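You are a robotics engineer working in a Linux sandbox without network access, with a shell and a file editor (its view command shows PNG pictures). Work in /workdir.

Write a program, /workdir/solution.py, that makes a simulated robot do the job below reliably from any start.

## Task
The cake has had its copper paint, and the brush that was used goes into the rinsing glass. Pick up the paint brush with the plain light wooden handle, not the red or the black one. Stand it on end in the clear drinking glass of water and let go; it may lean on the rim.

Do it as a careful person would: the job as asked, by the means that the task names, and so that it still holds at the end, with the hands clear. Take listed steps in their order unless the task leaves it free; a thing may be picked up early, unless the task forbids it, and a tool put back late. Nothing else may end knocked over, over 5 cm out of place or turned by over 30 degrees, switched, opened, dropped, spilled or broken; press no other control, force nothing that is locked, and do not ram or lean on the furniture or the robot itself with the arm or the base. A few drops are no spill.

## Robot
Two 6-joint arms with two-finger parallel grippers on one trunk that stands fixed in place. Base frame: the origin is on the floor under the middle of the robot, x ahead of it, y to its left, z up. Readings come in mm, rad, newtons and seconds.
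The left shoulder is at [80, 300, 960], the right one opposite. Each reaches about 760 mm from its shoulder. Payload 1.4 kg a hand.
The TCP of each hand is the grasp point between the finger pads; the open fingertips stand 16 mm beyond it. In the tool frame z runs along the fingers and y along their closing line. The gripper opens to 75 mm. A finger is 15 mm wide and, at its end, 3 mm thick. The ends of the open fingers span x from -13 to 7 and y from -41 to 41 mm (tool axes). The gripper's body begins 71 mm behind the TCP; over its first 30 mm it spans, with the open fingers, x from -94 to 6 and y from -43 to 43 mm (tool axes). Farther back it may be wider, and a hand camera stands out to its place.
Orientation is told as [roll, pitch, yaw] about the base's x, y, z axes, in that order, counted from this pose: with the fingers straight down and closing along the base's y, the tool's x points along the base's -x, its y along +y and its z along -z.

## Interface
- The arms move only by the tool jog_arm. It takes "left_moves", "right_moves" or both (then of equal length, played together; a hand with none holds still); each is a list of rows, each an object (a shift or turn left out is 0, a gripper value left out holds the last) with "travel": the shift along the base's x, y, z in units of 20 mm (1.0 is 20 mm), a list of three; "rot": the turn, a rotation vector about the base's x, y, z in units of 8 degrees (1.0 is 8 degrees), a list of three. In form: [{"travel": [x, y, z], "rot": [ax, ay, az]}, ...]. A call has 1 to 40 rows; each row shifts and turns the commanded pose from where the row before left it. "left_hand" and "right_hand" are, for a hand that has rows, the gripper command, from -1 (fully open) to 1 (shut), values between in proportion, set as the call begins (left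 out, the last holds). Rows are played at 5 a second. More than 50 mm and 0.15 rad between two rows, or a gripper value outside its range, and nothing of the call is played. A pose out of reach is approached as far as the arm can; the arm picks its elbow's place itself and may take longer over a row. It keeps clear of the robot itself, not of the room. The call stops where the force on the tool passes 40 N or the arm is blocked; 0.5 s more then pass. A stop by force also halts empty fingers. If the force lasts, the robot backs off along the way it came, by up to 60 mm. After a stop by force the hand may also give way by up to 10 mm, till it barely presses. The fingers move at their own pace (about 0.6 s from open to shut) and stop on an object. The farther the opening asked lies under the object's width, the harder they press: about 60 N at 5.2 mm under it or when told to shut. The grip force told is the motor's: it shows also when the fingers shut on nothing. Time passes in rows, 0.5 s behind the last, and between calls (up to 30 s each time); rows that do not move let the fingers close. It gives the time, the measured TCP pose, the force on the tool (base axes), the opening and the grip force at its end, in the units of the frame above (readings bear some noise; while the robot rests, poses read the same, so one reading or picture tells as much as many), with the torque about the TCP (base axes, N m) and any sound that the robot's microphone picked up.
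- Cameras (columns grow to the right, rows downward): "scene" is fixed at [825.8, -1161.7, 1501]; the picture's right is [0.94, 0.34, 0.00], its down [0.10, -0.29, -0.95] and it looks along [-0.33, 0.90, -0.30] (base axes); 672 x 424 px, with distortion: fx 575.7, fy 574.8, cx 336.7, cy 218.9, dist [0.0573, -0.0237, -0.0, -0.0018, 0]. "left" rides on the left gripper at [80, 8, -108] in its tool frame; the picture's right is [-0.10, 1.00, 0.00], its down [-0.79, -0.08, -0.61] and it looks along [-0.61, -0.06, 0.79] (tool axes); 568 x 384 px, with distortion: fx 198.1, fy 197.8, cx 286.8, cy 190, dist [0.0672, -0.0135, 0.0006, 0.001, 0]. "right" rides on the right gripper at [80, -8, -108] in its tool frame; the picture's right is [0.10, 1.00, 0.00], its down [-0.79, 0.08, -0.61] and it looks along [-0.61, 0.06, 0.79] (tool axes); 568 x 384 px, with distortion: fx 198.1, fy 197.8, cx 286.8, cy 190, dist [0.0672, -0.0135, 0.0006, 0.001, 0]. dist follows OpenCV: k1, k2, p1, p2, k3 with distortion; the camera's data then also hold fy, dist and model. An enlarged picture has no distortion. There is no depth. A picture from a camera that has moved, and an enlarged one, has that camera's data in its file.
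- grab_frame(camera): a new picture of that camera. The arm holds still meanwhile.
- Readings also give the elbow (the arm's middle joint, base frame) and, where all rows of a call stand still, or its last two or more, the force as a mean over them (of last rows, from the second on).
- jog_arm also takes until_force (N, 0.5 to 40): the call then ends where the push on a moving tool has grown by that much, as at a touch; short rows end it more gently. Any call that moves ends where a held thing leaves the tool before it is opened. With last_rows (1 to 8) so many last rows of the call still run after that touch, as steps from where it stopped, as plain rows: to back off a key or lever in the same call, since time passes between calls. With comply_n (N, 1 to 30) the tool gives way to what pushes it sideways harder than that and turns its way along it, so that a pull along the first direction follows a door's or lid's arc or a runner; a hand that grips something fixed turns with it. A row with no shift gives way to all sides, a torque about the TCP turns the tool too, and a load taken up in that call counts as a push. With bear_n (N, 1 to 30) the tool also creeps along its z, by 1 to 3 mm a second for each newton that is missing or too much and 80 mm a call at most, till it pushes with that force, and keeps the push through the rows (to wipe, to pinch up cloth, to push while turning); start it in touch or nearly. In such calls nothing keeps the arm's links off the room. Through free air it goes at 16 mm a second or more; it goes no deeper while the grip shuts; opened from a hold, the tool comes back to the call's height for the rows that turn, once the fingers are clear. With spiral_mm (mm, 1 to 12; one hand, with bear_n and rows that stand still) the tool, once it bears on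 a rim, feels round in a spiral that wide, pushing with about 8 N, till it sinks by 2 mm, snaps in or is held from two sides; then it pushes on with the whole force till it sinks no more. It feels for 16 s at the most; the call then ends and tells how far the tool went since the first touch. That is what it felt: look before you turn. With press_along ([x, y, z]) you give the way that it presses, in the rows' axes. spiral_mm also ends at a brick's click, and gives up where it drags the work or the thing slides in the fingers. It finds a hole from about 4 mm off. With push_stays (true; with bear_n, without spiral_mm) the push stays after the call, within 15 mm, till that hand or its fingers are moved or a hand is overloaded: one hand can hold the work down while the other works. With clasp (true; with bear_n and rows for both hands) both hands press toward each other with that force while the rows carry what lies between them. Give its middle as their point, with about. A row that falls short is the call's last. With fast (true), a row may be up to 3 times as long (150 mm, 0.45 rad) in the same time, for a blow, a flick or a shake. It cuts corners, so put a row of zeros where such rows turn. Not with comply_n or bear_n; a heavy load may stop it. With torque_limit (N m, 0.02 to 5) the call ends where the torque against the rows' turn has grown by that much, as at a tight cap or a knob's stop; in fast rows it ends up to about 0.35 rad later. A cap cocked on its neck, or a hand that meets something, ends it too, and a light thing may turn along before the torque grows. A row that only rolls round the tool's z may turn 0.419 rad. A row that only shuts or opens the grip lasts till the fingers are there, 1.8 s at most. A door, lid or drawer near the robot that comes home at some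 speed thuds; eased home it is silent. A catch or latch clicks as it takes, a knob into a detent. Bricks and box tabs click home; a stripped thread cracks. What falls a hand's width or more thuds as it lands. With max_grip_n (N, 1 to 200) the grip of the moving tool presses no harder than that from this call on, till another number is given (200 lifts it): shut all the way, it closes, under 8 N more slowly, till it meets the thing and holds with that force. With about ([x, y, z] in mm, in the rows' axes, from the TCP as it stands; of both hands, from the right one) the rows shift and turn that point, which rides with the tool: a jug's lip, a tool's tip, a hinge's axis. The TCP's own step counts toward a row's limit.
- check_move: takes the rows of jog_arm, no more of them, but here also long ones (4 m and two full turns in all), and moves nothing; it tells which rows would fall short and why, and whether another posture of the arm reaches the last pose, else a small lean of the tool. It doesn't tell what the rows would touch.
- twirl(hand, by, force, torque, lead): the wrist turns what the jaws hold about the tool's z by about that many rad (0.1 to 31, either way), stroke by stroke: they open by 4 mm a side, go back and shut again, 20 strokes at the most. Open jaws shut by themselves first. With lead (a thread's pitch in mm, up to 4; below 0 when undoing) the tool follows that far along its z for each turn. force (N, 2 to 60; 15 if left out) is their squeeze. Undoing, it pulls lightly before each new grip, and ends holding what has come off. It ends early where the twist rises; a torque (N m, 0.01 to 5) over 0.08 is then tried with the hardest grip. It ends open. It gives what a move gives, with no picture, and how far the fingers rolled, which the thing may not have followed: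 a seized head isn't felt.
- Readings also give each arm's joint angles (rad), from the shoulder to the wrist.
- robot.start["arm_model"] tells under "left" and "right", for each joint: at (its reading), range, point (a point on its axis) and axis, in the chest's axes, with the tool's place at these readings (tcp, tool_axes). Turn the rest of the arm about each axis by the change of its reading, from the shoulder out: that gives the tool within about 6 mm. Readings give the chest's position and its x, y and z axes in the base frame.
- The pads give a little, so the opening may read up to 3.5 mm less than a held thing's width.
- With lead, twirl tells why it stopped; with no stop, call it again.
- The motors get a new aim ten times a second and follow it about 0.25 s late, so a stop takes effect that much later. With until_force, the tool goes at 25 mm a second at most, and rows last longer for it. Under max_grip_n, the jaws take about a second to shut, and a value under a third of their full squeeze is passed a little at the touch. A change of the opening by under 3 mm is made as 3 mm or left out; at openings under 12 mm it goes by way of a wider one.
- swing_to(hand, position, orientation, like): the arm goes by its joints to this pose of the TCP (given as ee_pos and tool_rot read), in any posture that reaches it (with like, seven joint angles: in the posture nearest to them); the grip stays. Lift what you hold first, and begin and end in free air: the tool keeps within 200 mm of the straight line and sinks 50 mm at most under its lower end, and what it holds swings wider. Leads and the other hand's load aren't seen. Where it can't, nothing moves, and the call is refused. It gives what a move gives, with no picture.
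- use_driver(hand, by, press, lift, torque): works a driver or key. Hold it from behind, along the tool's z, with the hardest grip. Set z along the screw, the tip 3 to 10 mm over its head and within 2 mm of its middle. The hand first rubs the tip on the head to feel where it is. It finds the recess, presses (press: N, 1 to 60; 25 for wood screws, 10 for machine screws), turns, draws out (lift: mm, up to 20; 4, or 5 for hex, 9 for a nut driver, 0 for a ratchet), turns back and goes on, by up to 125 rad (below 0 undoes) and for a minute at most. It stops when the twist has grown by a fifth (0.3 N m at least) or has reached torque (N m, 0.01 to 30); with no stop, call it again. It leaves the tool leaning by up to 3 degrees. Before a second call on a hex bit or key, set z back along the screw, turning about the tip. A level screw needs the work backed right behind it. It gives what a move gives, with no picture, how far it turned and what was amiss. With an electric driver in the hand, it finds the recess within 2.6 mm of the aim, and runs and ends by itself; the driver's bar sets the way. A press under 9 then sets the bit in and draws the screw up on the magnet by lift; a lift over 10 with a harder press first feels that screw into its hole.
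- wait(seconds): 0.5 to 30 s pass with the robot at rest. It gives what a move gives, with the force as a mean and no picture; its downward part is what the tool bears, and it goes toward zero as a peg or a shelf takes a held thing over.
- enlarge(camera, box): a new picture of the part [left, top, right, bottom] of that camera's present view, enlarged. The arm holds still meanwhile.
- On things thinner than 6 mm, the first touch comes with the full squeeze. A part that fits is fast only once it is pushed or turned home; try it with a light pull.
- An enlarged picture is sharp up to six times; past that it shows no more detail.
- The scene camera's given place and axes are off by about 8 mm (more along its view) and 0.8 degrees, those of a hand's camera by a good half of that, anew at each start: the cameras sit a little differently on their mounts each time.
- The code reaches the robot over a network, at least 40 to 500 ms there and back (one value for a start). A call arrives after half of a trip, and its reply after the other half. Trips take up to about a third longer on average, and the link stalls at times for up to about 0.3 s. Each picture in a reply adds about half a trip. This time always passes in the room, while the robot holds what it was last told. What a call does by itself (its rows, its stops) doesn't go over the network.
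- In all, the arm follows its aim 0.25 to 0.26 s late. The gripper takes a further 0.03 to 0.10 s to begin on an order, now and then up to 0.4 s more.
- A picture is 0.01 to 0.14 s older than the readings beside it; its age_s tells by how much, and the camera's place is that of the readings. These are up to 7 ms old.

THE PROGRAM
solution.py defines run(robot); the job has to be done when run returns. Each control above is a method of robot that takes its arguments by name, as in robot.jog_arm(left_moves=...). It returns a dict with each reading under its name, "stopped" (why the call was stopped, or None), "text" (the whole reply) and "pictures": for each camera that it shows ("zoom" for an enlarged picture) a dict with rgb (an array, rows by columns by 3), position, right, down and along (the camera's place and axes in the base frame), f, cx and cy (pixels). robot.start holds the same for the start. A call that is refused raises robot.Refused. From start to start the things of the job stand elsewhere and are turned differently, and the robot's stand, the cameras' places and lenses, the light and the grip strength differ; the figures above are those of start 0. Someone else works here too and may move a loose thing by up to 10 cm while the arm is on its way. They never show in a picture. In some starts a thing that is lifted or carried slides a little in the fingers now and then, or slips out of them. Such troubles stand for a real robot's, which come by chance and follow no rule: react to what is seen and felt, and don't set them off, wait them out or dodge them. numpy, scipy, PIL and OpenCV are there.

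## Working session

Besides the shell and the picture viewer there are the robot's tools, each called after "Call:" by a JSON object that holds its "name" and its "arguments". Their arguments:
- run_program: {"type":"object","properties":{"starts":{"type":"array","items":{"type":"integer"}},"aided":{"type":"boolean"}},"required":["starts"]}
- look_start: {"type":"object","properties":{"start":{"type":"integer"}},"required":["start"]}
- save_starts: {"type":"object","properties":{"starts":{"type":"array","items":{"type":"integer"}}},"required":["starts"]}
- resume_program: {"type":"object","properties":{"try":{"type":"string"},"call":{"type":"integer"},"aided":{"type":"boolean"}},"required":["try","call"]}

Start 0 reads:
t: 0.0
left_ee_pos: [306.5, 300.4, 1033.2]
left_tool_rot: [-0.009, -0.005, 0.002]
left_contact_force: [0.2, 1.0, 0.6]
left_wrist_torque: [0.0, 0.03, -0.03]
left_opening: 75.0
left_finger_force: 0.0
left_joint angles: [-0.005, 0.084, 0.0, 1.525, 1.527, 1.562, -0.005]
left_elbow: [102.0, 299.9, 1223.0]
right_ee_pos: [237.7, -461.2, 1034.1]
right_tool_rot: [0.002, -0.005, -0.005]
right_contact_force: [-0.8, -1.2, -0.2]
right_wrist_torque: [0.02, -0.01, 0.0]
right_opening: 75.0
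right_finger_force: 0.0
right_joint angles: [-0.632, 0.024, 0.0, 1.585, 1.529, 1.567, -0.627]
right_elbow: [81.0, -315.9, 1223.8]
chest position: [0.0, 0.1, 960.1]
chest axes: [[1.0, 0.0, 0.0], [0.0, 1.0, 0.0], [0.0, 0.0, 1.0]]
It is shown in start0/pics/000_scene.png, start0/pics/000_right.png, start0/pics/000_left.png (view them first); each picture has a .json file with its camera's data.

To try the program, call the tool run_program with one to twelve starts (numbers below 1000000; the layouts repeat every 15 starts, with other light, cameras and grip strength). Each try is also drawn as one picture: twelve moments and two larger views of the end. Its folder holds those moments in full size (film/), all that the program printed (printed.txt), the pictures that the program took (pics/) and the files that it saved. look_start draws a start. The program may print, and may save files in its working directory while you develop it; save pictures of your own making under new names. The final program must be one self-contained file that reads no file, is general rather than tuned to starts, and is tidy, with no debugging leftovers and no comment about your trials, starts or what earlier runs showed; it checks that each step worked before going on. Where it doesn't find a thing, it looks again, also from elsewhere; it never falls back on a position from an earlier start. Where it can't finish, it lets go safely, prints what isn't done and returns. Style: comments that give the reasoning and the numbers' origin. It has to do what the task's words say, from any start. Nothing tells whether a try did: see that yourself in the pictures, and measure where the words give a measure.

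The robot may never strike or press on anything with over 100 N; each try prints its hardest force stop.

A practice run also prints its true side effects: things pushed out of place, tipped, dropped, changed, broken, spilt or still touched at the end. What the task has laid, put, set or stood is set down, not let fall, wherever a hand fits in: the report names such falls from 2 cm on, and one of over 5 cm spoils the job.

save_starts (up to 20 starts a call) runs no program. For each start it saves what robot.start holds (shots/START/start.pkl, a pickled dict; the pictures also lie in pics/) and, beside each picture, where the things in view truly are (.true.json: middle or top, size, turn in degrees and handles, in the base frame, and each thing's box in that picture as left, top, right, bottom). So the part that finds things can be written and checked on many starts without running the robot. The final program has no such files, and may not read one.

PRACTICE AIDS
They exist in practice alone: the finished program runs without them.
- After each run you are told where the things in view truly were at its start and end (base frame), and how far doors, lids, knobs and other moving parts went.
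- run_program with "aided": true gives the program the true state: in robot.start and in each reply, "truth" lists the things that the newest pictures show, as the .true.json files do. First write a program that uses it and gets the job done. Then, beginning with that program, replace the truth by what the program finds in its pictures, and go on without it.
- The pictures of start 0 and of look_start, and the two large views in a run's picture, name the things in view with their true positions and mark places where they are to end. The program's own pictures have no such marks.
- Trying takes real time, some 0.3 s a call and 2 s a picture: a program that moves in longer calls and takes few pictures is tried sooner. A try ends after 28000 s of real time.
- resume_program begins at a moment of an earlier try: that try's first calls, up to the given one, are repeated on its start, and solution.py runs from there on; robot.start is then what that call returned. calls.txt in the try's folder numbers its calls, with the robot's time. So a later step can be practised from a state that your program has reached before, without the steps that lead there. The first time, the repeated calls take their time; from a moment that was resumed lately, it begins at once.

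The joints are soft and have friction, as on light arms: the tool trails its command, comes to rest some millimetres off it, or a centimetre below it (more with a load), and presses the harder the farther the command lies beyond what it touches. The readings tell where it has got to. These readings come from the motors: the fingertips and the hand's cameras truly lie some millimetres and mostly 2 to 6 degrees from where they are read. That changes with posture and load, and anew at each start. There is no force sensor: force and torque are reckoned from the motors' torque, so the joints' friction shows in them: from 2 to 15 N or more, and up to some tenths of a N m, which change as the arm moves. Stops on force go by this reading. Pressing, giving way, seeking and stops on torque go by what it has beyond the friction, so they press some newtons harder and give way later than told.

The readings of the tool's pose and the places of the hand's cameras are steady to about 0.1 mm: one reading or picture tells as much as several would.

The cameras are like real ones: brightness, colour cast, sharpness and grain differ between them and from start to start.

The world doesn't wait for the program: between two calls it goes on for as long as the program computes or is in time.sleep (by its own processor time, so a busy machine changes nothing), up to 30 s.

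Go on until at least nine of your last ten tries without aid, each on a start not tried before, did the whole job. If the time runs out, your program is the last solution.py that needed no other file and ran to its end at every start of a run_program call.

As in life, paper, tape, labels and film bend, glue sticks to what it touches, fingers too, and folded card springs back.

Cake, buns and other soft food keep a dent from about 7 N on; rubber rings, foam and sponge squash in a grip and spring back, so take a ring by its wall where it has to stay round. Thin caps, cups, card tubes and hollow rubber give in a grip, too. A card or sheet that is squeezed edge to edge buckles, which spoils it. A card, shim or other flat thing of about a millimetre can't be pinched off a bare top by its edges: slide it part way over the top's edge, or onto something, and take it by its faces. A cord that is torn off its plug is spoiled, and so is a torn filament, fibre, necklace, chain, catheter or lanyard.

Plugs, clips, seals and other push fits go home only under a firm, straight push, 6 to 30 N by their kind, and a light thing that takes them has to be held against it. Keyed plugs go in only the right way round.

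```bash
cd /workdir; ls -laR . | head -50; cat start0/pics/*.json; nproc; free -g; python3 -c "import cv2, scipy, numpy; print(cv2.__version__, scipy.__version__, numpy.__version__)"; pip list 2>/dev/null
```

```text
.:
total 16
drwxr-xr-x  4 agent agent 4096 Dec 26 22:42 .
drwxr-xr-x 22 root  root  4096 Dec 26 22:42 ..
drwxr-xr-x  2 agent agent 4096 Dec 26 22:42 pics
drwxr-xr-x  3 agent agent 4096 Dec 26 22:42 start0

./pics:
total 8
drwxr-xr-x 2 agent agent 4096 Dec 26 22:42 .
drwxr-xr-x 4 agent agent 4096 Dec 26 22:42 ..

./start0:
total 12
drwxr-xr-x 3 agent agent 4096 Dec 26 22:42 .
drwxr-xr-x 4 agent agent 4096 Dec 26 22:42 ..
drwxr-xr-x 2 agent agent 4096 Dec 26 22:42 pics

./start0/pics:
total 960
drwxr-xr-x 2 agent agent   4096 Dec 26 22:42 .
drwxr-xr-x 3 agent agent   4096 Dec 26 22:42 ..
-rw-r--r-- 1 agent agent    272 Jan  1  1970 000_left.json
-rw-r--r-- 1 agent agent 301316 Jan  1  1970 000_left.png
-rw-r--r-- 1 agent agent    274 Jan  1  1970 000_right.json
-rw-r--r-- 1 agent agent 308319 Jan  1  1970 000_right.png
-rw-r--r-- 1 agent agent    274 Jan  1  1970 000_scene.json
-rw-r--r-- 1 agent agent 345312 Jan  1  1970 000_scene.png
{"position": [225.7, 308.4, 1139.9], "right": [0.096, 0.9953, -0.008], "down": [0.7843, -0.0707, 0.6163], "along": [0.6129, -0.0653, -0.7875], "f": 198.1, "cx": 286.8, "cy": 190.0, "fy": 197.8, "dist": [0.0672, -0.0135, 0.0006, 0.001, 0], "model": "radial", "age_s": 0.04}{"position": [157.6, -468.1, 1142.1], "right": [-0.0925, 0.9957, 0.0003], "down": [0.7848, 0.0727, 0.6154], "along": [0.6128, 0.0572, -0.7882], "f": 198.1, "cx": 286.8, "cy": 190.0, "fy": 197.8, "dist": [0.0672, -0.0135, 0.0006, 0.001, 0], "model": "radial", "age_s": 0.046}{"position": [825.8, -1161.7, 1501.0], "right": [0.9398, 0.3416, 0.0], "down": [0.1037, -0.2853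, -0.9528], "along": [-0.3255, 0.8955, -0.3036], "f": 575.7, "cx": 336.7, "cy": 218.9, "fy": 574.8, "dist": [0.0573, -0.0237, -0.0, -0.0018, 0], "model": "radial", "age_s": 0.049}2
               total        used        free      shared  buff/cache   available
Mem:               3           0           3           0           0           3
Swap:              0           0           0
4.12.0 1.16.1 2.3.5
```

View /workdir/start0/pics/000_scene.png

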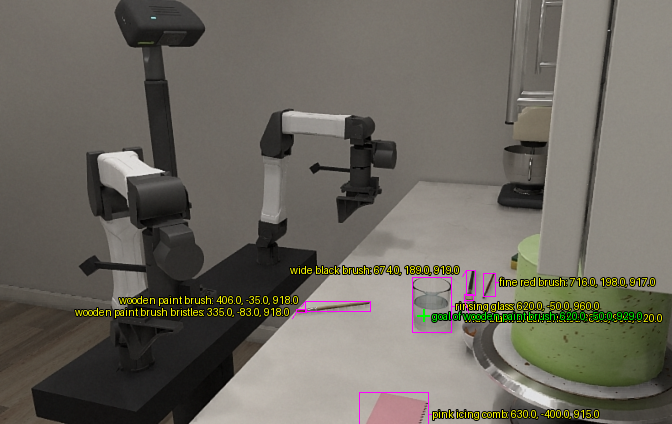

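View /workdir/start0/pics/000_right.png

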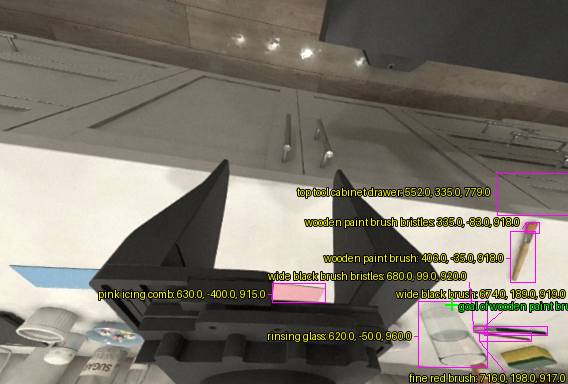

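View /workdir/start0/pics/000_left.png

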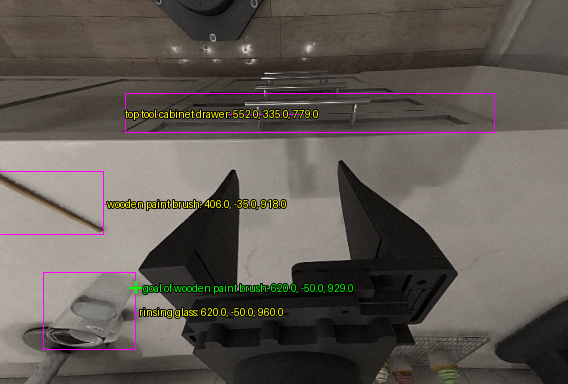

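Call:
{"name": "save_starts", "arguments": {"starts": [0,1,2,3,4,5,6,7,8,9,10,11,12,13,14,15,16,17,18,19]}}

```text
shots/0: start.pkl, pics/000_scene.true.json, pics/000_right.true.json, pics/000_left.true.json
shots/1: start.pkl, pics/000_scene.true.json, pics/000_right.true.json, pics/000_left.true.json
shots/2: start.pkl, pics/000_scene.true.json, pics/000_right.true.json, pics/000_left.true.json
shots/3: start.pkl, pics/000_scene.true.json, pics/000_right.true.json, pics/000_left.true.json
shots/4: start.pkl, pics/000_scene.true.json, pics/000_right.true.json, pics/000_left.true.json
shots/5: start.pkl, pics/000_scene.true.json, pics/000_right.true.json, pics/000_left.true.json
shots/6: start.pkl, pics/000_scene.true.json, pics/000_right.true.json, pics/000_left.true.json
shots/7: start.pkl, pics/000_scene.true.json, pics/000_right.true.json, pics/000_left.true.json
shots/8: start.pkl, pics/000_scene.true.json, pics/000_right.true.json, pics/000_left.true.json
shots/9: start.pkl, pics/000_scene.true.json, pics/000_right.true.json, pics/000_left.true.json
shots/10: start.pkl, pics/000_scene.true.json, pics/000_right.true.json, pics/000_left.true.json
shots/11: start.pkl, pics/000_scene.true.json, pics/000_right.true.json, pics/000_left.true.json
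shots/12: start.pkl, pics/000_scene.true.json, pics/000_right.true.json, pics/000_left.true.json
shots/13: start.pkl, pics/000_scene.true.json, pics/000_right.true.json, pics/000_left.true.json
shots/14: start.pkl, pics/000_scene.true.json, pics/000_right.true.json, pics/000_left.true.json
shots/15: start.pkl, pics/000_scene.true.json, pics/000_right.true.json, pics/000_left.true.json
shots/16: start.pkl, pics/000_scene.true.json, pics/000_right.true.json, pics/000_left.true.json
shots/17: start.pkl, pics/000_scene.true.json, pics/000_right.true.json, pics/000_left.true.json
shots/18: start.pkl, pics/000_scene.true.json, pics/000_right.true.json, pics/000_left.true.json
shots/19: start.pkl, pics/000_scene.true.json, pics/000_right.true.json, pics/000_left.true.json
```

Call:
{"name": "look_start", "arguments": {"start": 1}}

```text
t: 0.0
left_ee_pos: [305.5, 301.8, 884.6]
left_tool_rot: [0.005, 0.0, -0.002]
left_contact_force: [0.1, 0.9, 0.9]
left_wrist_torque: [0.01, 0.03, 0.02]
left_opening: 75.1
left_finger_force: 0.1
left_joint angles: [-0.003, 0.14, 0.0, 2.065, 0.937, 1.576, -0.005]
left_elbow: [116.9, 300.0, 1221.0]
right_ee_pos: [306.7, -302.4, 884.4]
right_tool_rot: [-0.005, -0.005, 0.002]
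right_contact_force: [0.3, -0.1, -0.4]
right_wrist_torque: [-0.02, 0.01, -0.01]
right_opening: 75.1
right_finger_force: 0.1
right_joint angles: [-0.005, 0.138, 0.0, 2.066, 0.932, 1.576, -0.005]
right_elbow: [115.9, -299.9, 1221.1]
chest position: [-0.2, -0.1, 960.0]
chest axes: [[1.0, 0.0, 0.0], [0.0, 1.0, 0.0], [0.0, 0.0, 1.0]]
pictures: runs/002_start1/pics/000_scene.png, runs/002_start1/pics/000_right.png, runs/002_start1/pics/000_left.png
```

```bash
cd /workdir; cat shots/0/pics/000_scene.true.json; echo; python3 -c "
import pickle
d=pickle.load(open('shots/0/start.pkl','rb'))
for k,v in d.items():
    if k=='pictures':
        for c,p in v.items():
            print(c,{a:(b if a!='rgb' else b.shape) for a,b in p.items()})
    else: print(k,repr(v))
"
```

```text
{"time_s": 0.0, "things": [{"name": "wooden paint brush", "centre": [406.0, -35.0, 918.0], "size": [150.0, 9.0, 8.0], "yaw": -146.0, "tilt": 0, "foot_top_z": [913.0, 922.0], "box": [305, 301, 370, 311]}, {"name": "rinsing glass", "centre": [620.0, -50.0, 960.0], "size": [80.0, 78.0, 92.0], "yaw": -90.0, "tilt": 0, "foot_top_z": [914.0, 1006.0], "box": [412, 277, 451, 332]}, {"name": "top tool cabinet drawer", "centre": [552.0, 335.0, 779.0], "handles": [[307.0, 335.0, 797.0]], "moves": "slides", "axis": [-1.0, 0.0, 0.0], "now": 0.0, "shut_open": [0.0, 475.0]}, {"name": "wooden paint brush bristles", "centre": [335.0, -83.0, 918.0], "moves": "turns", "axis": [0.56, -0.83, 0.0], "pivot": [344.0, -77.0, 918.0], "now": 0.3, "shut_open": [0.0, 55.0], "box": [296, 309, 306, 312]}, {"name": "wide black brush", "centre": [674.0, 189.0, 919.0], "size": [155.0, 16.0, 10.0], "yaw": -86.0, "tilt": 1, "foot_top_z": [913.0, 924.0], "box": [466, 270, 475, 295]}, {"name": "pink icing comb", "centre": [630.0, -400.0, 915.0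], "size": [158.0, 82.0, 2.0], "yaw": -90.0, "tilt": 0, "foot_top_z": [914.0, 916.0], "box": [359, 392, 428, 438]}, {"name": "fine red brush", "centre": [716.0, 198.0, 917.0], "size": [150.0, 6.0, 6.0], "yaw": -93.0, "tilt": 0, "foot_top_z": [913.0, 920.0], "box": [483, 273, 495, 296]}, {"name": "wide black brush bristles", "centre": [680.0, 99.0, 920.0], "moves": "turns", "axis": [1.0, 0.07, 0.0], "pivot": [679.0, 111.0, 919.0], "now": 0.4, "shut_open": [0.0, 55.0], "box": [464, 294, 473, 300]}]}
stopped None
text 't: 0.0\nleft_ee_pos: [306.5, 300.4, 1033.2]\nleft_tool_rot: [-0.009, -0.005, 0.002]\nleft_contact_force: [0.2, 1.0, 0.6]\nleft_wrist_torque: [0.0, 0.03, -0.03]\nleft_opening: 75.0\nleft_finger_force: 0.0\nleft_joint angles: [-0.005, 0.084, 0.0, 1.525, 1.527, 1.562, -0.005]\nleft_elbow: [102.0, 299.9, 1223.0]\nright_ee_pos: [237.7, -461.2, 1034.1]\nright_tool_rot: [0.002, -0.005, -0.005]\nright_contact_force: [-0.8, -1.2, -0.2]\nright_wrist_torque: [0.02, -0.01, 0.0]\nright_opening: 75.0\nright_finger_force: 0.0\nright_joint angles: [-0.632, 0.024, 0.0, 1.585, 1.529, 1.567, -0.627]\nright_elbow: [81.0, -315.9, 1223.8]\nchest position: [0.0, 0.1, 960.1]\nchest axes: [[1.0, 0.0, 0.0], [0.0, 1.0, 0.0], [0.0, 0.0, 1.0]]'
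t 0.0
left_ee_pos [306.5, 300.4, 1033.2]
left_tool_rot [-0.009, -0.005, 0.002]
left_contact_force [0.2, 1.0, 0.6]
left_wrist_torque [0.0, 0.03, -0.03]
left_opening 75.0
left_finger_force 0.0
left_joint angles [-0.005, 0.084, 0.0, 1.525, 1.527, 1.562, -0.005]
left_elbow [102.0, 299.9, 1223.0]
right_ee_pos [237.7, -461.2, 1034.1]
right_tool_rot [0.002, -0.005, -0.005]
right_contact_force [-0.8, -1.2, -0.2]
right_wrist_torque [0.02, -0.01, 0.0]
right_opening 75.0
right_finger_force 0.0
right_joint angles [-0.632, 0.024, 0.0, 1.585, 1.529, 1.567, -0.627]
right_elbow [81.0, -315.9, 1223.8]
chest position [0.0, 0.1, 960.1]
chest axes [[1.0, 0.0, 0.0], [0.0, 1.0, 0.0], [0.0, 0.0, 1.0]]
scene {'position': array([  825.8, -1161.7,  1501. ]), 'right': array([0.9398, 0.3416, 0.    ]), 'down': array([ 0.1037, -0.2853, -0.9528]), 'along': array([-0.3255,  0.8955, -0.3036]), 'f': 575.7, 'cx': 336.7, 'cy': 218.9, 'fy': 574.8, 'dist': array([ 0.0573, -0.0237, -0.    , -0.0018,  0.    ]), 'model': 'radial', 'age_s': 0.049, 'rgb': (424, 672, 3)}
right {'position': array([ 157.6, -468.1, 1142.1]), 'right': array([-9.250e-02,  9.957e-01,  3.000e-04]), 'down': array([0.7848, 0.0727, 0.6154]), 'along': array([ 0.6128,  0.0572, -0.7882]), 'f': 198.1, 'cx': 286.8, 'cy': 190.0, 'fy': 197.8, 'dist': array([ 0.0672, -0.0135,  0.0006,  0.001 ,  0.    ]), 'model': 'radial', 'age_s': 0.046, 'rgb': (384, 568, 3)}
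left {'position': array([ 225.7,  308.4, 1139.9]), 'right': array([ 0.096 ,  0.9953, -0.008 ]), 'down': array([ 0.7843, -0.0707,  0.6163]), 'along': array([ 0.6129, -0.0653, -0.7875]), 'f': 198.1, 'cx': 286.8, 'cy': 190.0, 'fy': 197.8, 'dist': array([ 0.0672, -0.0135,  0.0006,  0.001 ,  0.    ]), 'model': 'radial', 'age_s': 0.04, 'rgb': (384, 568, 3)}
arm_model {'left': {'at': [-0.00559, 0.08343, 0.0, 1.52594, 1.52664, 1.56224, -0.00436], 'range': [[-2.58309, 3.01942], [-1.53589, 2.05949], [0.0, 0.0], [0.03491, 3.05433], [-1.53589, 1.53589], [0.03491, 3.10669], [-2.05949, 2.05949]], 'point': [[60.0, 300.0, -40.9], [80.0, 300.1, 0.0], [80.0, 300.1, 0.0], [102.0, 300.2, 263.1], [349.1, 301.6, 313.6], [389.0, 301.8, 239.8], [349.7, 301.3, 204.3]], 'axis': [[0.0, 0.0, -1.0], [-0.0056, 1.0, 0.0], [0.0, 0.0, 0.0], [-0.0056, 1.0, 0.0], [-0.0056, 1.0, 0.0], [1.0, 0.0056, 0.0057], [-0.0057, 0.0085, 0.9999]], 'slides': [False, False, False, False, False, False, False], 'tcp': [306.5, 300.2, 73.1], 'tool_axes': [[-1.0, -0.0012, -0.0057], [-0.0011, 1.0, -0.0085], [0.0057, -0.0085, -0.9999]]}, 'right': {'at': [-0.63181, 0.02391, 0.0, 1.58493, 1.52943, 1.56678, -0.6264], 'range': [[-2.58309, 3.01942], [-1.53589, 2.05949], [0.0, 0.0], [0.03491, 3.05433], [-1.53589, 1.53589], [0.03491, 3.10669], [-2.05949, 2.05949]], 'point': [[60.0, -300.0, -40.9], [76.2, -311.8, 0.0], [76.2, -311.8, 0.0], [81.3, -315.5, 263.9], [280.7, -461.5, 314.6], [312.7, -484.9, 240.7], [281.0, -461.6, 205.3]], 'axis': [[0.0, 0.0, 1.0], [0.5905, 0.807, 0.0], [0.0, 0.0, 0.0], [0.5905, 0.807, 0.0], [0.5905, 0.807, 0.0], [-0.807, 0.5905, -0.0034], [0.0051, 0.0013, -1.0]], 'slides': [False, False, False, False, False, False, False], 'tcp': [237.7, -461.2, 74.0], 'tool_axes': [[-1.0, 0.0054, -0.0051], [0.0054, 1.0, 0.0013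], [0.0051, 0.0013, -1.0]]}}
```

View /workdir/runs/002_start1/pics/000_scene.png

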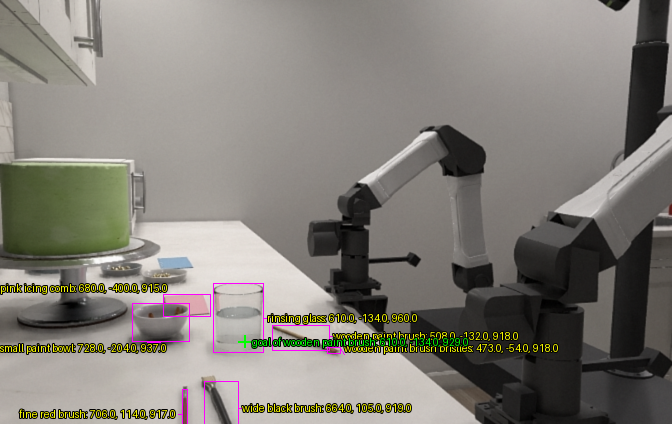

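```bash
cd /workdir; cat > tab.py <<'E'
import pickle,json,numpy as np,cv2
for s in range(20):
    d=pickle.load(open(f'shots/{s}/start.pkl','rb'))
    T={}
    for c in ['scene','left','right']:
        for t in json.load(open(f'shots/{s}/pics/000_{c}.true.json'))['things']:
            T.setdefault(t['name'],t); T[t['name']].setdefault('in',[]).append(c[0])
    p=d['pictures']['scene']
    print('==',s,'L',d['left_ee_pos'],'R',d['right_ee_pos'],'chest',d['chest position'],'cam',p['position'],p['along'],p['f'],p['rgb'].shape, d['pictures']['left']['f'])
    for n,t in T.items():
        print('    ',n,t['centre'],t.get('size'),t.get('yaw'),t.get('foot_top_z'),t['in'])
ims=[cv2.imread(f'shots/{s}/pics/000_scene.png') for s in range(15)]
for k in range(0,15,6):
    sub=[cv2.resize(i,(672,424)) for i in ims[k:k+6]]
    while len(sub)<6: sub.append(np.zeros_like(sub[0]))
    cv2.imwrite(f'pics/scene_{k}.png',np.vstack([np.hstack(sub[i:i+2]) for i in (0,2,4)]))
E
python3 tab.py
```

```text
== 0 L [306.5, 300.4, 1033.2] R [237.7, -461.2, 1034.1] chest [0.0, 0.1, 960.1] cam [  825.8 -1161.7  1501. ] [-0.3255  0.8955 -0.3036] 575.7 (424, 672, 3) 198.1
     wooden paint brush [406.0, -35.0, 918.0] [150.0, 9.0, 8.0] -146.0 [913.0, 922.0] ['s', 'l', 'r']
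     rinsing glass [620.0, -50.0, 960.0] [80.0, 78.0, 92.0] -90.0 [914.0, 1006.0] ['s', 'l', 'r']
     top tool cabinet drawer [552.0, 335.0, 779.0] None None None ['s', 'l', 'r']
     wooden paint brush bristles [335.0, -83.0, 918.0] None None None ['s', 'l', 'r']
     wide black brush [674.0, 189.0, 919.0] [155.0, 16.0, 10.0] -86.0 [913.0, 924.0] ['s', 'l', 'r']
     pink icing comb [630.0, -400.0, 915.0] [158.0, 82.0, 2.0] -90.0 [914.0, 916.0] ['s', 'l', 'r']
     fine red brush [716.0, 198.0, 917.0] [150.0, 6.0, 6.0] -93.0 [913.0, 920.0] ['s', 'l', 'r']
     wide black brush bristles [680.0, 99.0, 920.0] None None None ['s', 'l', 'r']
== 1 L [305.5, 301.8, 884.6] R [306.7, -302.4, 884.4] chest [-0.2, -0.1, 960.0] cam [ 735.1  789.9 1230.6] [-0.2913 -0.9504 -0.1088] 575.7 (424, 672, 3) 198.1
     wooden paint brush [508.0, -132.0, 918.0] [150.0, 9.0, 8.0] 114.0 [913.0, 922.0] ['s', 'l', 'r']
     rinsing glass [610.0, -134.0, 960.0] [80.0, 78.0, 92.0] -90.0 [914.0, 1006.0] ['s', 'l', 'r']
     wooden paint brush bristles [473.0, -54.0, 918.0] None None None ['s', 'l', 'r']
     top tool cabinet drawer [602.0, 335.0, 779.0] None None None ['s', 'l', 'r']
     pink icing comb [680.0, -400.0, 915.0] [158.0, 82.0, 2.0] -90.0 [914.0, 916.0] ['s', 'l', 'r']
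     second tool cabinet drawer [602.0, 335.0, 635.0] None None None ['s', 'l', 'r']
     left base cupboard door [404.0, -192.0, 510.0] None None None ['s', 'l', 'r']
     wide black brush [664.0, 105.0, 919.0] [155.0, 16.0, 10.0] -86.0 [913.0, 924.0] ['s', 'l', 'r']
     small paint bowl [728.0, -204.0, 937.0] [90.0, 87.0, 46.0] -90.0 [914.0, 960.0] ['s', 'l', 'r']
     fine red brush [706.0, 114.0, 917.0] [150.0, 6.0, 6.0] -93.0 [913.0, 920.0] ['s', 'l', 'r']
== 2 L [306.5, 299.7, 1033.2] R [237.1, -461.5, 1033.5] chest [0.0, -0.1, 960.1] cam [ 583.9  744.1 1263.2] [-0.1441 -0.9803 -0.135 ] 575.7 (424, 672, 3) 198.1
     wooden paint brush [396.0, -237.0, 918.0] [150.0, 9.0, 8.0] 105.0 [913.0, 922.0] ['s', 'l', 'r']
     rinsing glass [560.0, -170.0, 960.0] [80.0, 78.0, 92.0] -90.0 [914.0, 1006.0] ['s', 'l', 'r']
     top tool cabinet drawer [552.0, 335.0, 779.0] None None None ['s', 'l', 'r']
     wooden paint brush bristles [373.0, -155.0, 918.0] None None None ['s', 'l', 'r']
     wide black brush [614.0, 69.0, 919.0] [155.0, 16.0, 10.0] -86.0 [913.0, 924.0] ['s', 'l', 'r']
     pink icing comb [630.0, -400.0, 915.0] [158.0, 82.0, 2.0] -90.0 [914.0, 916.0] ['s', 'l', 'r']
     fine red brush [656.0, 78.0, 917.0] [150.0, 6.0, 6.0] -93.0 [913.0, 920.0] ['s', 'l', 'r']
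== 3 L [305.6, 298.2, 884.2] R [305.5, -298.2, 883.9] chest [0.0, -0.1, 960.0] cam [ 851.4  682.1 1285.4] [-0.4878 -0.8531 -0.1852] 575.7 (424, 672, 3) 198.1
     wooden paint brush [428.0, -11.0, 918.0] [150.0, 9.0, 8.0] -124.0 [913.0, 922.0] ['s', 'l', 'r']
     rinsing glass [610.0, -110.0, 960.0] [80.0, 78.0, 92.0] -90.0 [914.0, 1006.0] ['s', 'l', 'r']
     wooden paint brush bristles [380.0, -82.0, 918.0] None None None ['s', 'l', 'r']
     top tool cabinet drawer [602.0, 335.0, 779.0] None None None ['s', 'l', 'r']
     second tool cabinet drawer [602.0, 335.0, 635.0] None None None ['s', 'l', 'r']
     pink icing comb [680.0, -400.0, 915.0] [158.0, 82.0, 2.0] -90.0 [914.0, 916.0] ['s', 'l', 'r']
     left base cupboard door [404.0, -192.0, 510.0] None None None ['s', 'l', 'r']
     wide black brush [664.0, 129.0, 919.0] [155.0, 16.0, 10.0] -86.0 [913.0, 924.0] ['s', 'l', 'r']
     fine red brush [706.0, 138.0, 917.0] [150.0, 6.0, 6.0] -93.0 [913.0, 920.0] ['s', 'l', 'r']
     small paint bowl [728.0, -180.0, 937.0] [90.0, 87.0, 46.0] -90.0 [914.0, 960.0] ['s', 'l', 'r']
     wide black brush bristles [670.0, 39.0, 920.0] None None None ['s', 'l', 'r']
== 4 L [311.6, 299.4, 1033.2] R [237.2, -462.9, 1034.7] chest [0.0, 0.0, 960.0] cam [ 515.6 -906.6 1340.3] [-0.1117  0.9638 -0.242 ] 575.7 (424, 672, 3) 198.1
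     wooden paint brush [439.0, -31.0, 918.0] [150.0, 9.0, 8.0] -134.0 [913.0, 922.0] ['s', 'l', 'r']
     rinsing glass [560.0, -190.0, 960.0] [80.0, 78.0, 92.0] -90.0 [914.0, 1006.0] ['s', 'l', 'r']
     top tool cabinet drawer [552.0, 285.0, 779.0] None None None ['s', 'l', 'r']
     pink icing comb [630.0, -450.0, 915.0] [158.0, 82.0, 2.0] -90.0 [914.0, 916.0] ['s', 'l', 'r']
     wooden paint brush bristles [380.0, -93.0, 918.0] None None None ['s', 'l', 'r']
     wide black brush [614.0, 49.0, 919.0] [155.0, 16.0, 10.0] -86.0 [913.0, 924.0] ['s', 'l', 'r']
     fine red brush [656.0, 58.0, 917.0] [150.0, 6.0, 6.0] -93.0 [913.0, 920.0] ['s', 'l', 'r']
== 5 L [303.4, 298.6, 1032.0] R [236.8, -463.3, 1034.6] chest [-0.1, -0.0, 960.0] cam [  646.2 -1179.2  1532.6] [-0.2169  0.9169 -0.335 ] 575.7 (424, 672, 3) 198.1
     wooden paint brush [395.0, -45.0, 918.0] [150.0, 9.0, 8.0] -152.0 [913.0, 922.0] ['s', 'l', 'r']
     rinsing glass [560.0, -89.0, 960.0] [80.0, 78.0, 92.0] -90.0 [914.0, 1006.0] ['s', 'l', 'r']
     top tool cabinet drawer [552.0, 335.0, 779.0] None None None ['s', 'l', 'r']
     wide black brush [614.0, 150.0, 919.0] [155.0, 16.0, 10.0] -86.0 [913.0, 924.0] ['s', 'l', 'r']
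     fine red brush [656.0, 159.0, 917.0] [150.0, 6.0, 6.0] -93.0 [913.0, 920.0] ['s', 'l', 'r']
     wooden paint brush bristles [319.0, -86.0, 918.0] None None None ['s', 'l', 'r']
     wide black brush bristles [620.0, 60.0, 920.0] None None None ['s', 'l', 'r']
     pink icing comb [630.0, -400.0, 915.0] [158.0, 82.0, 2.0] -90.0 [914.0, 916.0] ['s', 'l', 'r']
== 6 L [305.6, 298.5, 1033.0] R [236.9, -462.3, 1034.5] chest [-0.0, 0.0, 960.1] cam [ 787.4  650.9 1285.6] [-0.5388 -0.8236 -0.1773] 575.7 (424, 672, 3) 198.1
     wooden paint brush [395.0, -126.0, 918.0] [150.0, 9.0, 8.0] 65.0 [913.0, 922.0] ['s', 'l', 'r']
     rinsing glass [560.0, -123.0, 960.0] [80.0, 78.0, 92.0] -90.0 [914.0, 1006.0] ['s', 'l', 'r']
     top tool cabinet drawer [552.0, 385.0, 779.0] None None None ['s', 'l', 'r']
     wide black brush [614.0, 116.0, 919.0] [155.0, 16.0, 10.0] -86.0 [913.0, 924.0] ['s', 'l', 'r']
     wooden paint brush bristles [432.0, -49.0, 918.0] None None None ['s', 'l', 'r']
     fine red brush [656.0, 125.0, 917.0] [150.0, 6.0, 6.0] -93.0 [913.0, 920.0] ['s', 'l', 'r']
     pink icing comb [630.0, -350.0, 915.0] [158.0, 82.0, 2.0] -90.0 [914.0, 916.0] ['s', 'l', 'r']
     wide black brush bristles [620.0, 26.0, 920.0] None None None ['s', 'l', 'r']
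== 7 L [305.5, 299.7, 885.0] R [307.0, -302.4, 884.5] chest [-0.1, 0.0, 960.0] cam [ 694.8  751.1 1329.1] [-0.3203 -0.9163 -0.2406] 575.7 (424, 672, 3) 198.1
     wooden paint brush [431.0, 20.0, 918.0] [150.0, 9.0, 8.0] -32.0 [913.0, 922.0] ['s', 'l', 'r']
     rinsing glass [610.0, 81.0, 960.0] [80.0, 78.0, 92.0] -90.0 [914.0, 1006.0] ['s', 'l', 'r']
     top tool cabinet drawer [602.0, 335.0, 779.0] None None None ['s', 'l', 'r']
     wooden paint brush bristles [503.0, -26.0, 918.0] None None None ['s', 'l', 'r']
     pink icing comb [680.0, -400.0, 915.0] [158.0, 82.0, 2.0] -90.0 [914.0, 916.0] ['s', 'l', 'r']
     second tool cabinet drawer [602.0, 335.0, 635.0] None None None ['s', 'l', 'r']
     left base cupboard door [404.0, -192.0, 510.0] None None None ['s', 'l', 'r']
== 8 L [306.5, 301.7, 1033.0] R [237.5, -461.2, 1034.4] chest [0.1, 0.1, 959.9] cam [ 788.8 -836.2 1258.2] [-0.561   0.818  -0.1275] 575.7 (424, 672, 3) 198.1
     wooden paint brush [427.0, 147.0, 918.0] [150.0, 9.0, 8.0] -104.0 [913.0, 922.0] ['s', 'l', 'r']
     rinsing glass [560.0, 33.0, 960.0] [80.0, 78.0, 92.0] -90.0 [914.0, 1006.0] ['s', 'l', 'r']
     wooden paint brush bristles [407.0, 63.0, 918.0] None None None ['s', 'l', 'r']
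     wide black brush [614.0, 272.0, 919.0] [155.0, 16.0, 10.0] -86.0 [913.0, 924.0] ['s', 'l', 'r']
     wide black brush bristles [620.0, 182.0, 920.0] None None None ['s', 'l', 'r']
     top tool cabinet drawer [552.0, 385.0, 779.0] None None None ['s', 'l', 'r']
     fine red brush [656.0, 281.0, 917.0] [150.0, 6.0, 6.0] -93.0 [913.0, 920.0] ['s', 'l', 'r']
     pink icing comb [630.0, -350.0, 915.0] [158.0, 82.0, 2.0] -90.0 [914.0, 916.0] ['s', 'l', 'r']
== 9 L [306.0, 302.9, 1033.6] R [236.6, -463.1, 1034.8] chest [0.1, -0.1, 959.7] cam [ 641.4 -856.1 1395.9] [-0.2882  0.9057 -0.3108] 575.7 (424, 672, 3) 198.1
     wooden paint brush [416.0, -93.0, 918.0] [150.0, 9.0, 8.0] -168.0 [913.0, 922.0] ['s', 'l', 'r']
     rinsing glass [560.0, -8.0, 960.0] [80.0, 78.0, 92.0] -90.0 [914.0, 1006.0] ['s', 'l', 'r']
     wide black brush [614.0, 231.0, 919.0] [155.0, 16.0, 10.0] -86.0 [913.0, 924.0] ['s', 'l', 'r']
     top tool cabinet drawer [552.0, 285.0, 779.0] None None None ['s', 'l', 'r']
     wide black brush bristles [620.0, 141.0, 920.0] None None None ['s', 'l', 'r']
     fine red brush [656.0, 240.0, 917.0] [150.0, 6.0, 6.0] -93.0 [913.0, 920.0] ['s', 'l', 'r']
     wooden paint brush bristles [332.0, -111.0, 918.0] None None None ['s', 'l', 'r']
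     pink icing comb [630.0, -450.0, 915.0] [158.0, 82.0, 2.0] -90.0 [914.0, 916.0] ['s', 'l', 'r']
== 10 L [305.8, 300.3, 884.9] R [306.3, -299.7, 884.3] chest [0.0, 0.1, 959.9] cam [ 731.9 -754.1 1284.5] [-0.3241  0.9327 -0.1579] 575.7 (424, 672, 3) 198.1
     wooden paint brush [433.0, 154.0, 918.0] [150.0, 9.0, 8.0] 5.0 [913.0, 922.0] ['s', 'l', 'r']
     rinsing glass [610.0, 162.0, 960.0] [80.0, 78.0, 92.0] -90.0 [914.0, 1006.0] ['s', 'l', 'r']
     wooden paint brush bristles [518.0, 162.0, 918.0] None None None ['s', 'l', 'r']
     top tool cabinet drawer [602.0, 385.0, 779.0] None None None ['s', 'l', 'r']
     wide black brush bristles [670.0, 311.0, 920.0] None None None ['s', 'l', 'r']
     wide black brush [664.0, 401.0, 919.0] [155.0, 16.0, 10.0] -86.0 [913.0, 924.0] ['s', 'l', 'r']
     pink icing comb [680.0, -350.0, 915.0] [158.0, 82.0, 2.0] -90.0 [914.0, 916.0] ['s', 'l', 'r']
     second tool cabinet drawer [602.0, 385.0, 635.0] None None None ['s', 'l', 'r']
     fine red brush [706.0, 410.0, 917.0] [150.0, 6.0, 6.0] -93.0 [913.0, 920.0] ['s', 'l', 'r']
     left base cupboard door [404.0, -142.0, 510.0] None None None ['s', 'l', 'r']
== 11 L [304.8, 300.4, 1033.6] R [236.5, -462.7, 1034.7] chest [0.0, -0.2, 960.0] cam [ 749.6  695.5 1344.5] [-0.473  -0.8173 -0.329 ] 507.2 (424, 672, 3) 198.1
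     wooden paint brush [488.0, 211.0, 918.0] [150.0, 9.0, 8.0] -24.0 [913.0, 922.0] ['s', 'l', 'r']
     rinsing glass [560.0, 30.0, 960.0] [80.0, 78.0, 92.0] -90.0 [914.0, 1006.0] ['s', 'l', 'r']
     wooden paint brush bristles [566.0, 177.0, 918.0] None None None ['s', 'l', 'r']
     wide black brush [614.0, 269.0, 919.0] [155.0, 16.0, 10.0] -86.0 [913.0, 924.0] ['s', 'l', 'r']
     wide black brush bristles [620.0, 179.0, 920.0] None None None ['s', 'l', 'r']
     top tool cabinet drawer [552.0, 385.0, 779.0] None None None ['s', 'l', 'r']
     fine red brush [656.0, 278.0, 917.0] [150.0, 6.0, 6.0] -93.0 [913.0, 920.0] ['s', 'l', 'r']
     fine red brush bristles [652.0, 196.0, 917.0] None None None ['s', 'l', 'r']
     pink icing comb [630.0, -350.0, 915.0] [158.0, 82.0, 2.0] -90.0 [914.0, 916.0] ['s', 'l', 'r']
== 12 L [305.6, 300.3, 1033.1] R [236.8, -463.6, 1034.9] chest [0.1, 0.1, 959.9] cam [-566.4 -757.3 1446.5] [ 0.7791  0.5633 -0.2753] 575.7 (424, 672, 3) 198.1
     wooden paint brush [372.0, -237.0, 918.0] [150.0, 9.0, 8.0] 82.0 [913.0, 922.0] ['s', 'l', 'r']
     rinsing glass [560.0, -193.0, 960.0] [80.0, 78.0, 92.0] -90.0 [914.0, 1006.0] ['s', 'l', 'r']
     top tool cabinet drawer [552.0, 335.0, 779.0] None None None ['s', 'l', 'r']
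     wooden paint brush bristles [385.0, -152.0, 918.0] None None None ['s', 'l', 'r']
     pink icing comb [630.0, -400.0, 915.0] [158.0, 82.0, 2.0] -90.0 [914.0, 916.0] ['s', 'l', 'r']
     wide black brush [614.0, 46.0, 919.0] [155.0, 16.0, 10.0] -86.0 [913.0, 924.0] ['s', 'l', 'r']
     fine red brush [656.0, 55.0, 917.0] [150.0, 6.0, 6.0] -93.0 [913.0, 920.0] ['s', 'l', 'r']
== 13 L [304.8, 302.1, 1032.9] R [236.7, -463.2, 1034.6] chest [-0.0, -0.1, 959.9] cam [ 492.1 -865.1 1438. ] [-0.1197  0.9423 -0.3126] 575.7 (424, 672, 3) 198.1
     wooden paint brush [398.0, 88.0, 918.0] [150.0, 9.0, 8.0] 129.0 [913.0, 922.0] ['s', 'l', 'r']
     rinsing glass [560.0, 61.0, 960.0] [80.0, 78.0, 92.0] -90.0 [914.0, 1006.0] ['s', 'l', 'r']
     wooden paint brush bristles [344.0, 154.0, 918.0] None None None ['s', 'l', 'r']
     wide black brush [614.0, 300.0, 919.0] [155.0, 16.0, 10.0] -86.0 [913.0, 924.0] ['s', 'l', 'r']
     wide black brush bristles [620.0, 210.0, 920.0] None None None ['s', 'l', 'r']
     top tool cabinet drawer [552.0, 285.0, 779.0] None None None ['s', 'l', 'r']
     fine red brush [656.0, 309.0, 917.0] [150.0, 6.0, 6.0] -93.0 [913.0, 920.0] ['s', 'l', 'r']
     pink icing comb [630.0, -450.0, 915.0] [158.0, 82.0, 2.0] -90.0 [914.0, 916.0] ['s', 'l', 'r']
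== 14 L [306.1, 300.3, 1033.6] R [236.0, -459.5, 1033.9] chest [0.0, -0.2, 959.6] cam [ 814.4  697.8 1439.6] [-0.3718 -0.8527 -0.367 ] 575.7 (424, 672, 3) 198.1
     wooden paint brush [463.0, -21.0, 918.0] [150.0, 9.0, 8.0] 102.0 [913.0, 922.0] ['s', 'l', 'r']
     rinsing glass [709.0, -50.0, 960.0] [80.0, 78.0, 92.0] -90.0 [914.0, 1006.0] ['s', 'l', 'r']
     wooden paint brush bristles [445.0, 63.0, 918.0] None None None ['s', 'l', 'r']
     top tool cabinet drawer [552.0, 335.0, 779.0] None None None ['s', 'l', 'r']
     pink icing comb [630.0, -400.0, 915.0] [158.0, 82.0, 2.0] -90.0 [914.0, 916.0] ['s', 'l', 'r']
== 15 L [306.4, 302.4, 1033.2] R [237.6, -461.2, 1034.1] chest [0.1, -0.2, 959.9] cam [  694.6 -1168.9  1593.3] [-0.2237  0.899  -0.3765] 575.7 (424, 672, 3) 198.1
     wooden paint brush [406.0, -35.0, 918.0] [150.0, 9.0, 8.0] -146.0 [913.0, 922.0] ['s', 'l', 'r']
     rinsing glass [620.0, -50.0, 960.0] [80.0, 78.0, 92.0] -90.0 [914.0, 1006.0] ['s', 'l', 'r']
     top tool cabinet drawer [552.0, 335.0, 779.0] None None None ['s', 'l', 'r']
     wooden paint brush bristles [335.0, -83.0, 918.0] None None None ['s', 'l', 'r']
     wide black brush [674.0, 189.0, 919.0] [155.0, 16.0, 10.0] -86.0 [913.0, 924.0] ['s', 'l', 'r']
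     pink icing comb [630.0, -400.0, 915.0] [158.0, 82.0, 2.0] -90.0 [914.0, 916.0] ['s', 'l', 'r']
     fine red brush [716.0, 198.0, 917.0] [150.0, 6.0, 6.0] -93.0 [913.0, 920.0] ['s', 'l', 'r']
     wide black brush bristles [680.0, 99.0, 920.0] None None None ['s', 'l', 'r']
== 16 L [305.9, 298.9, 885.2] R [306.7, -298.2, 884.7] chest [-0.1, -0.0, 960.0] cam [ 645.8 -804.1 1268.2] [-0.2377  0.9494 -0.2053] 530.6 (424, 672, 3) 198.1
     wooden paint brush [508.0, -132.0, 918.0] [150.0, 9.0, 8.0] 114.0 [913.0, 922.0] ['s', 'l', 'r']
     rinsing glass [610.0, -134.0, 960.0] [80.0, 78.0, 92.0] -90.0 [914.0, 1006.0] ['s', 'l', 'r']
     wooden paint brush bristles [473.0, -54.0, 918.0] None None None ['s', 'l', 'r']
     top tool cabinet drawer [602.0, 335.0, 779.0] None None None ['s', 'l', 'r']
     pink icing comb [680.0, -400.0, 915.0] [158.0, 82.0, 2.0] -90.0 [914.0, 916.0] ['s', 'l', 'r']
     second tool cabinet drawer [602.0, 335.0, 635.0] None None None ['s', 'l', 'r']
     left base cupboard door [404.0, -192.0, 510.0] None None None ['s', 'l', 'r']
     wide black brush [664.0, 105.0, 919.0] [155.0, 16.0, 10.0] -86.0 [913.0, 924.0] ['s', 'l', 'r']
     small paint bowl [728.0, -204.0, 937.0] [90.0, 87.0, 46.0] -90.0 [914.0, 960.0] ['s', 'l', 'r']
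     fine red brush [706.0, 114.0, 917.0] [150.0, 6.0, 6.0] -93.0 [913.0, 920.0] ['s', 'l', 'r']
== 17 L [306.3, 298.1, 1033.3] R [236.5, -462.6, 1034.1] chest [0.0, -0.0, 960.1] cam [  357.9 -1278.8  1331.8] [ 0.0237  0.9803 -0.1963] 575.7 (424, 672, 3) 198.1
     wooden paint brush [396.0, -237.0, 918.0] [150.0, 9.0, 8.0] 105.0 [913.0, 922.0] ['s', 'l', 'r']
     rinsing glass [560.0, -170.0, 960.0] [80.0, 78.0, 92.0] -90.0 [914.0, 1006.0] ['s', 'l', 'r']
     top tool cabinet drawer [552.0, 335.0, 779.0] None None None ['s', 'l', 'r']
     wooden paint brush bristles [373.0, -155.0, 918.0] None None None ['s', 'l', 'r']
     wide black brush [614.0, 69.0, 919.0] [155.0, 16.0, 10.0] -86.0 [913.0, 924.0] ['s', 'l', 'r']
     pink icing comb [630.0, -400.0, 915.0] [158.0, 82.0, 2.0] -90.0 [914.0, 916.0] ['s', 'l', 'r']
     fine red brush [656.0, 78.0, 917.0] [150.0, 6.0, 6.0] -93.0 [913.0, 920.0] ['s', 'l', 'r']
== 18 L [306.1, 300.4, 884.3] R [305.5, -299.3, 884.0] chest [0.1, -0.1, 960.0] cam [ 702.7  759.1 1286.4] [-0.3286 -0.9253 -0.1894] 575.7 (424, 672, 3) 198.1
     wooden paint brush [428.0, -11.0, 918.0] [150.0, 9.0, 8.0] -124.0 [913.0, 922.0] ['s', 'l', 'r']
     rinsing glass [610.0, -110.0, 960.0] [80.0, 78.0, 92.0] -90.0 [914.0, 1006.0] ['s', 'l', 'r']
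     wooden paint brush bristles [380.0, -82.0, 918.0] None None None ['s', 'l', 'r']
     top tool cabinet drawer [602.0, 335.0, 779.0] None None None ['s', 'l', 'r']
     second tool cabinet drawer [602.0, 335.0, 635.0] None None None ['s', 'l', 'r']
     pink icing comb [680.0, -400.0, 915.0] [158.0, 82.0, 2.0] -90.0 [914.0, 916.0] ['s', 'l', 'r']
     left base cupboard door [404.0, -192.0, 510.0] None None None ['s', 'l', 'r']
     wide black brush [664.0, 129.0, 919.0] [155.0, 16.0, 10.0] -86.0 [913.0, 924.0] ['s', 'l', 'r']
     fine red brush [706.0, 138.0, 917.0] [150.0, 6.0, 6.0] -93.0 [913.0, 920.0] ['s', 'l', 'r']
     small paint bowl [728.0, -180.0, 937.0] [90.0, 87.0, 46.0] -90.0 [914.0, 960.0] ['s', 'l', 'r']
     wide black brush bristles [670.0, 39.0, 920.0] None None None ['s', 'l', 'r']
== 19 L [311.8, 302.3, 1034.0] R [237.3, -463.1, 1034.3] chest [0.2, 0.1, 960.0] cam [ 367.2 -904.7 1375.9] [ 0.1166  0.953  -0.2796] 575.7 (424, 672, 3) 198.1
     wooden paint brush [439.0, -31.0, 918.0] [150.0, 9.0, 8.0] -134.0 [913.0, 922.0] ['s', 'l', 'r']
     rinsing glass [560.0, -190.0, 960.0] [80.0, 78.0, 92.0] -90.0 [914.0, 1006.0] ['s', 'l', 'r']
     top tool cabinet drawer [552.0, 285.0, 779.0] None None None ['s', 'l', 'r']
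     pink icing comb [630.0, -450.0, 915.0] [158.0, 82.0, 2.0] -90.0 [914.0, 916.0] ['s', 'l', 'r']
     wooden paint brush bristles [380.0, -93.0, 918.0] None None None ['s', 'l', 'r']
     wide black brush [614.0, 49.0, 919.0] [155.0, 16.0, 10.0] -86.0 [913.0, 924.0] ['s', 'l', 'r']
     fine red brush [656.0, 58.0, 917.0] [150.0, 6.0, 6.0] -93.0 [913.0, 920.0] ['s', 'l', 'r']
```

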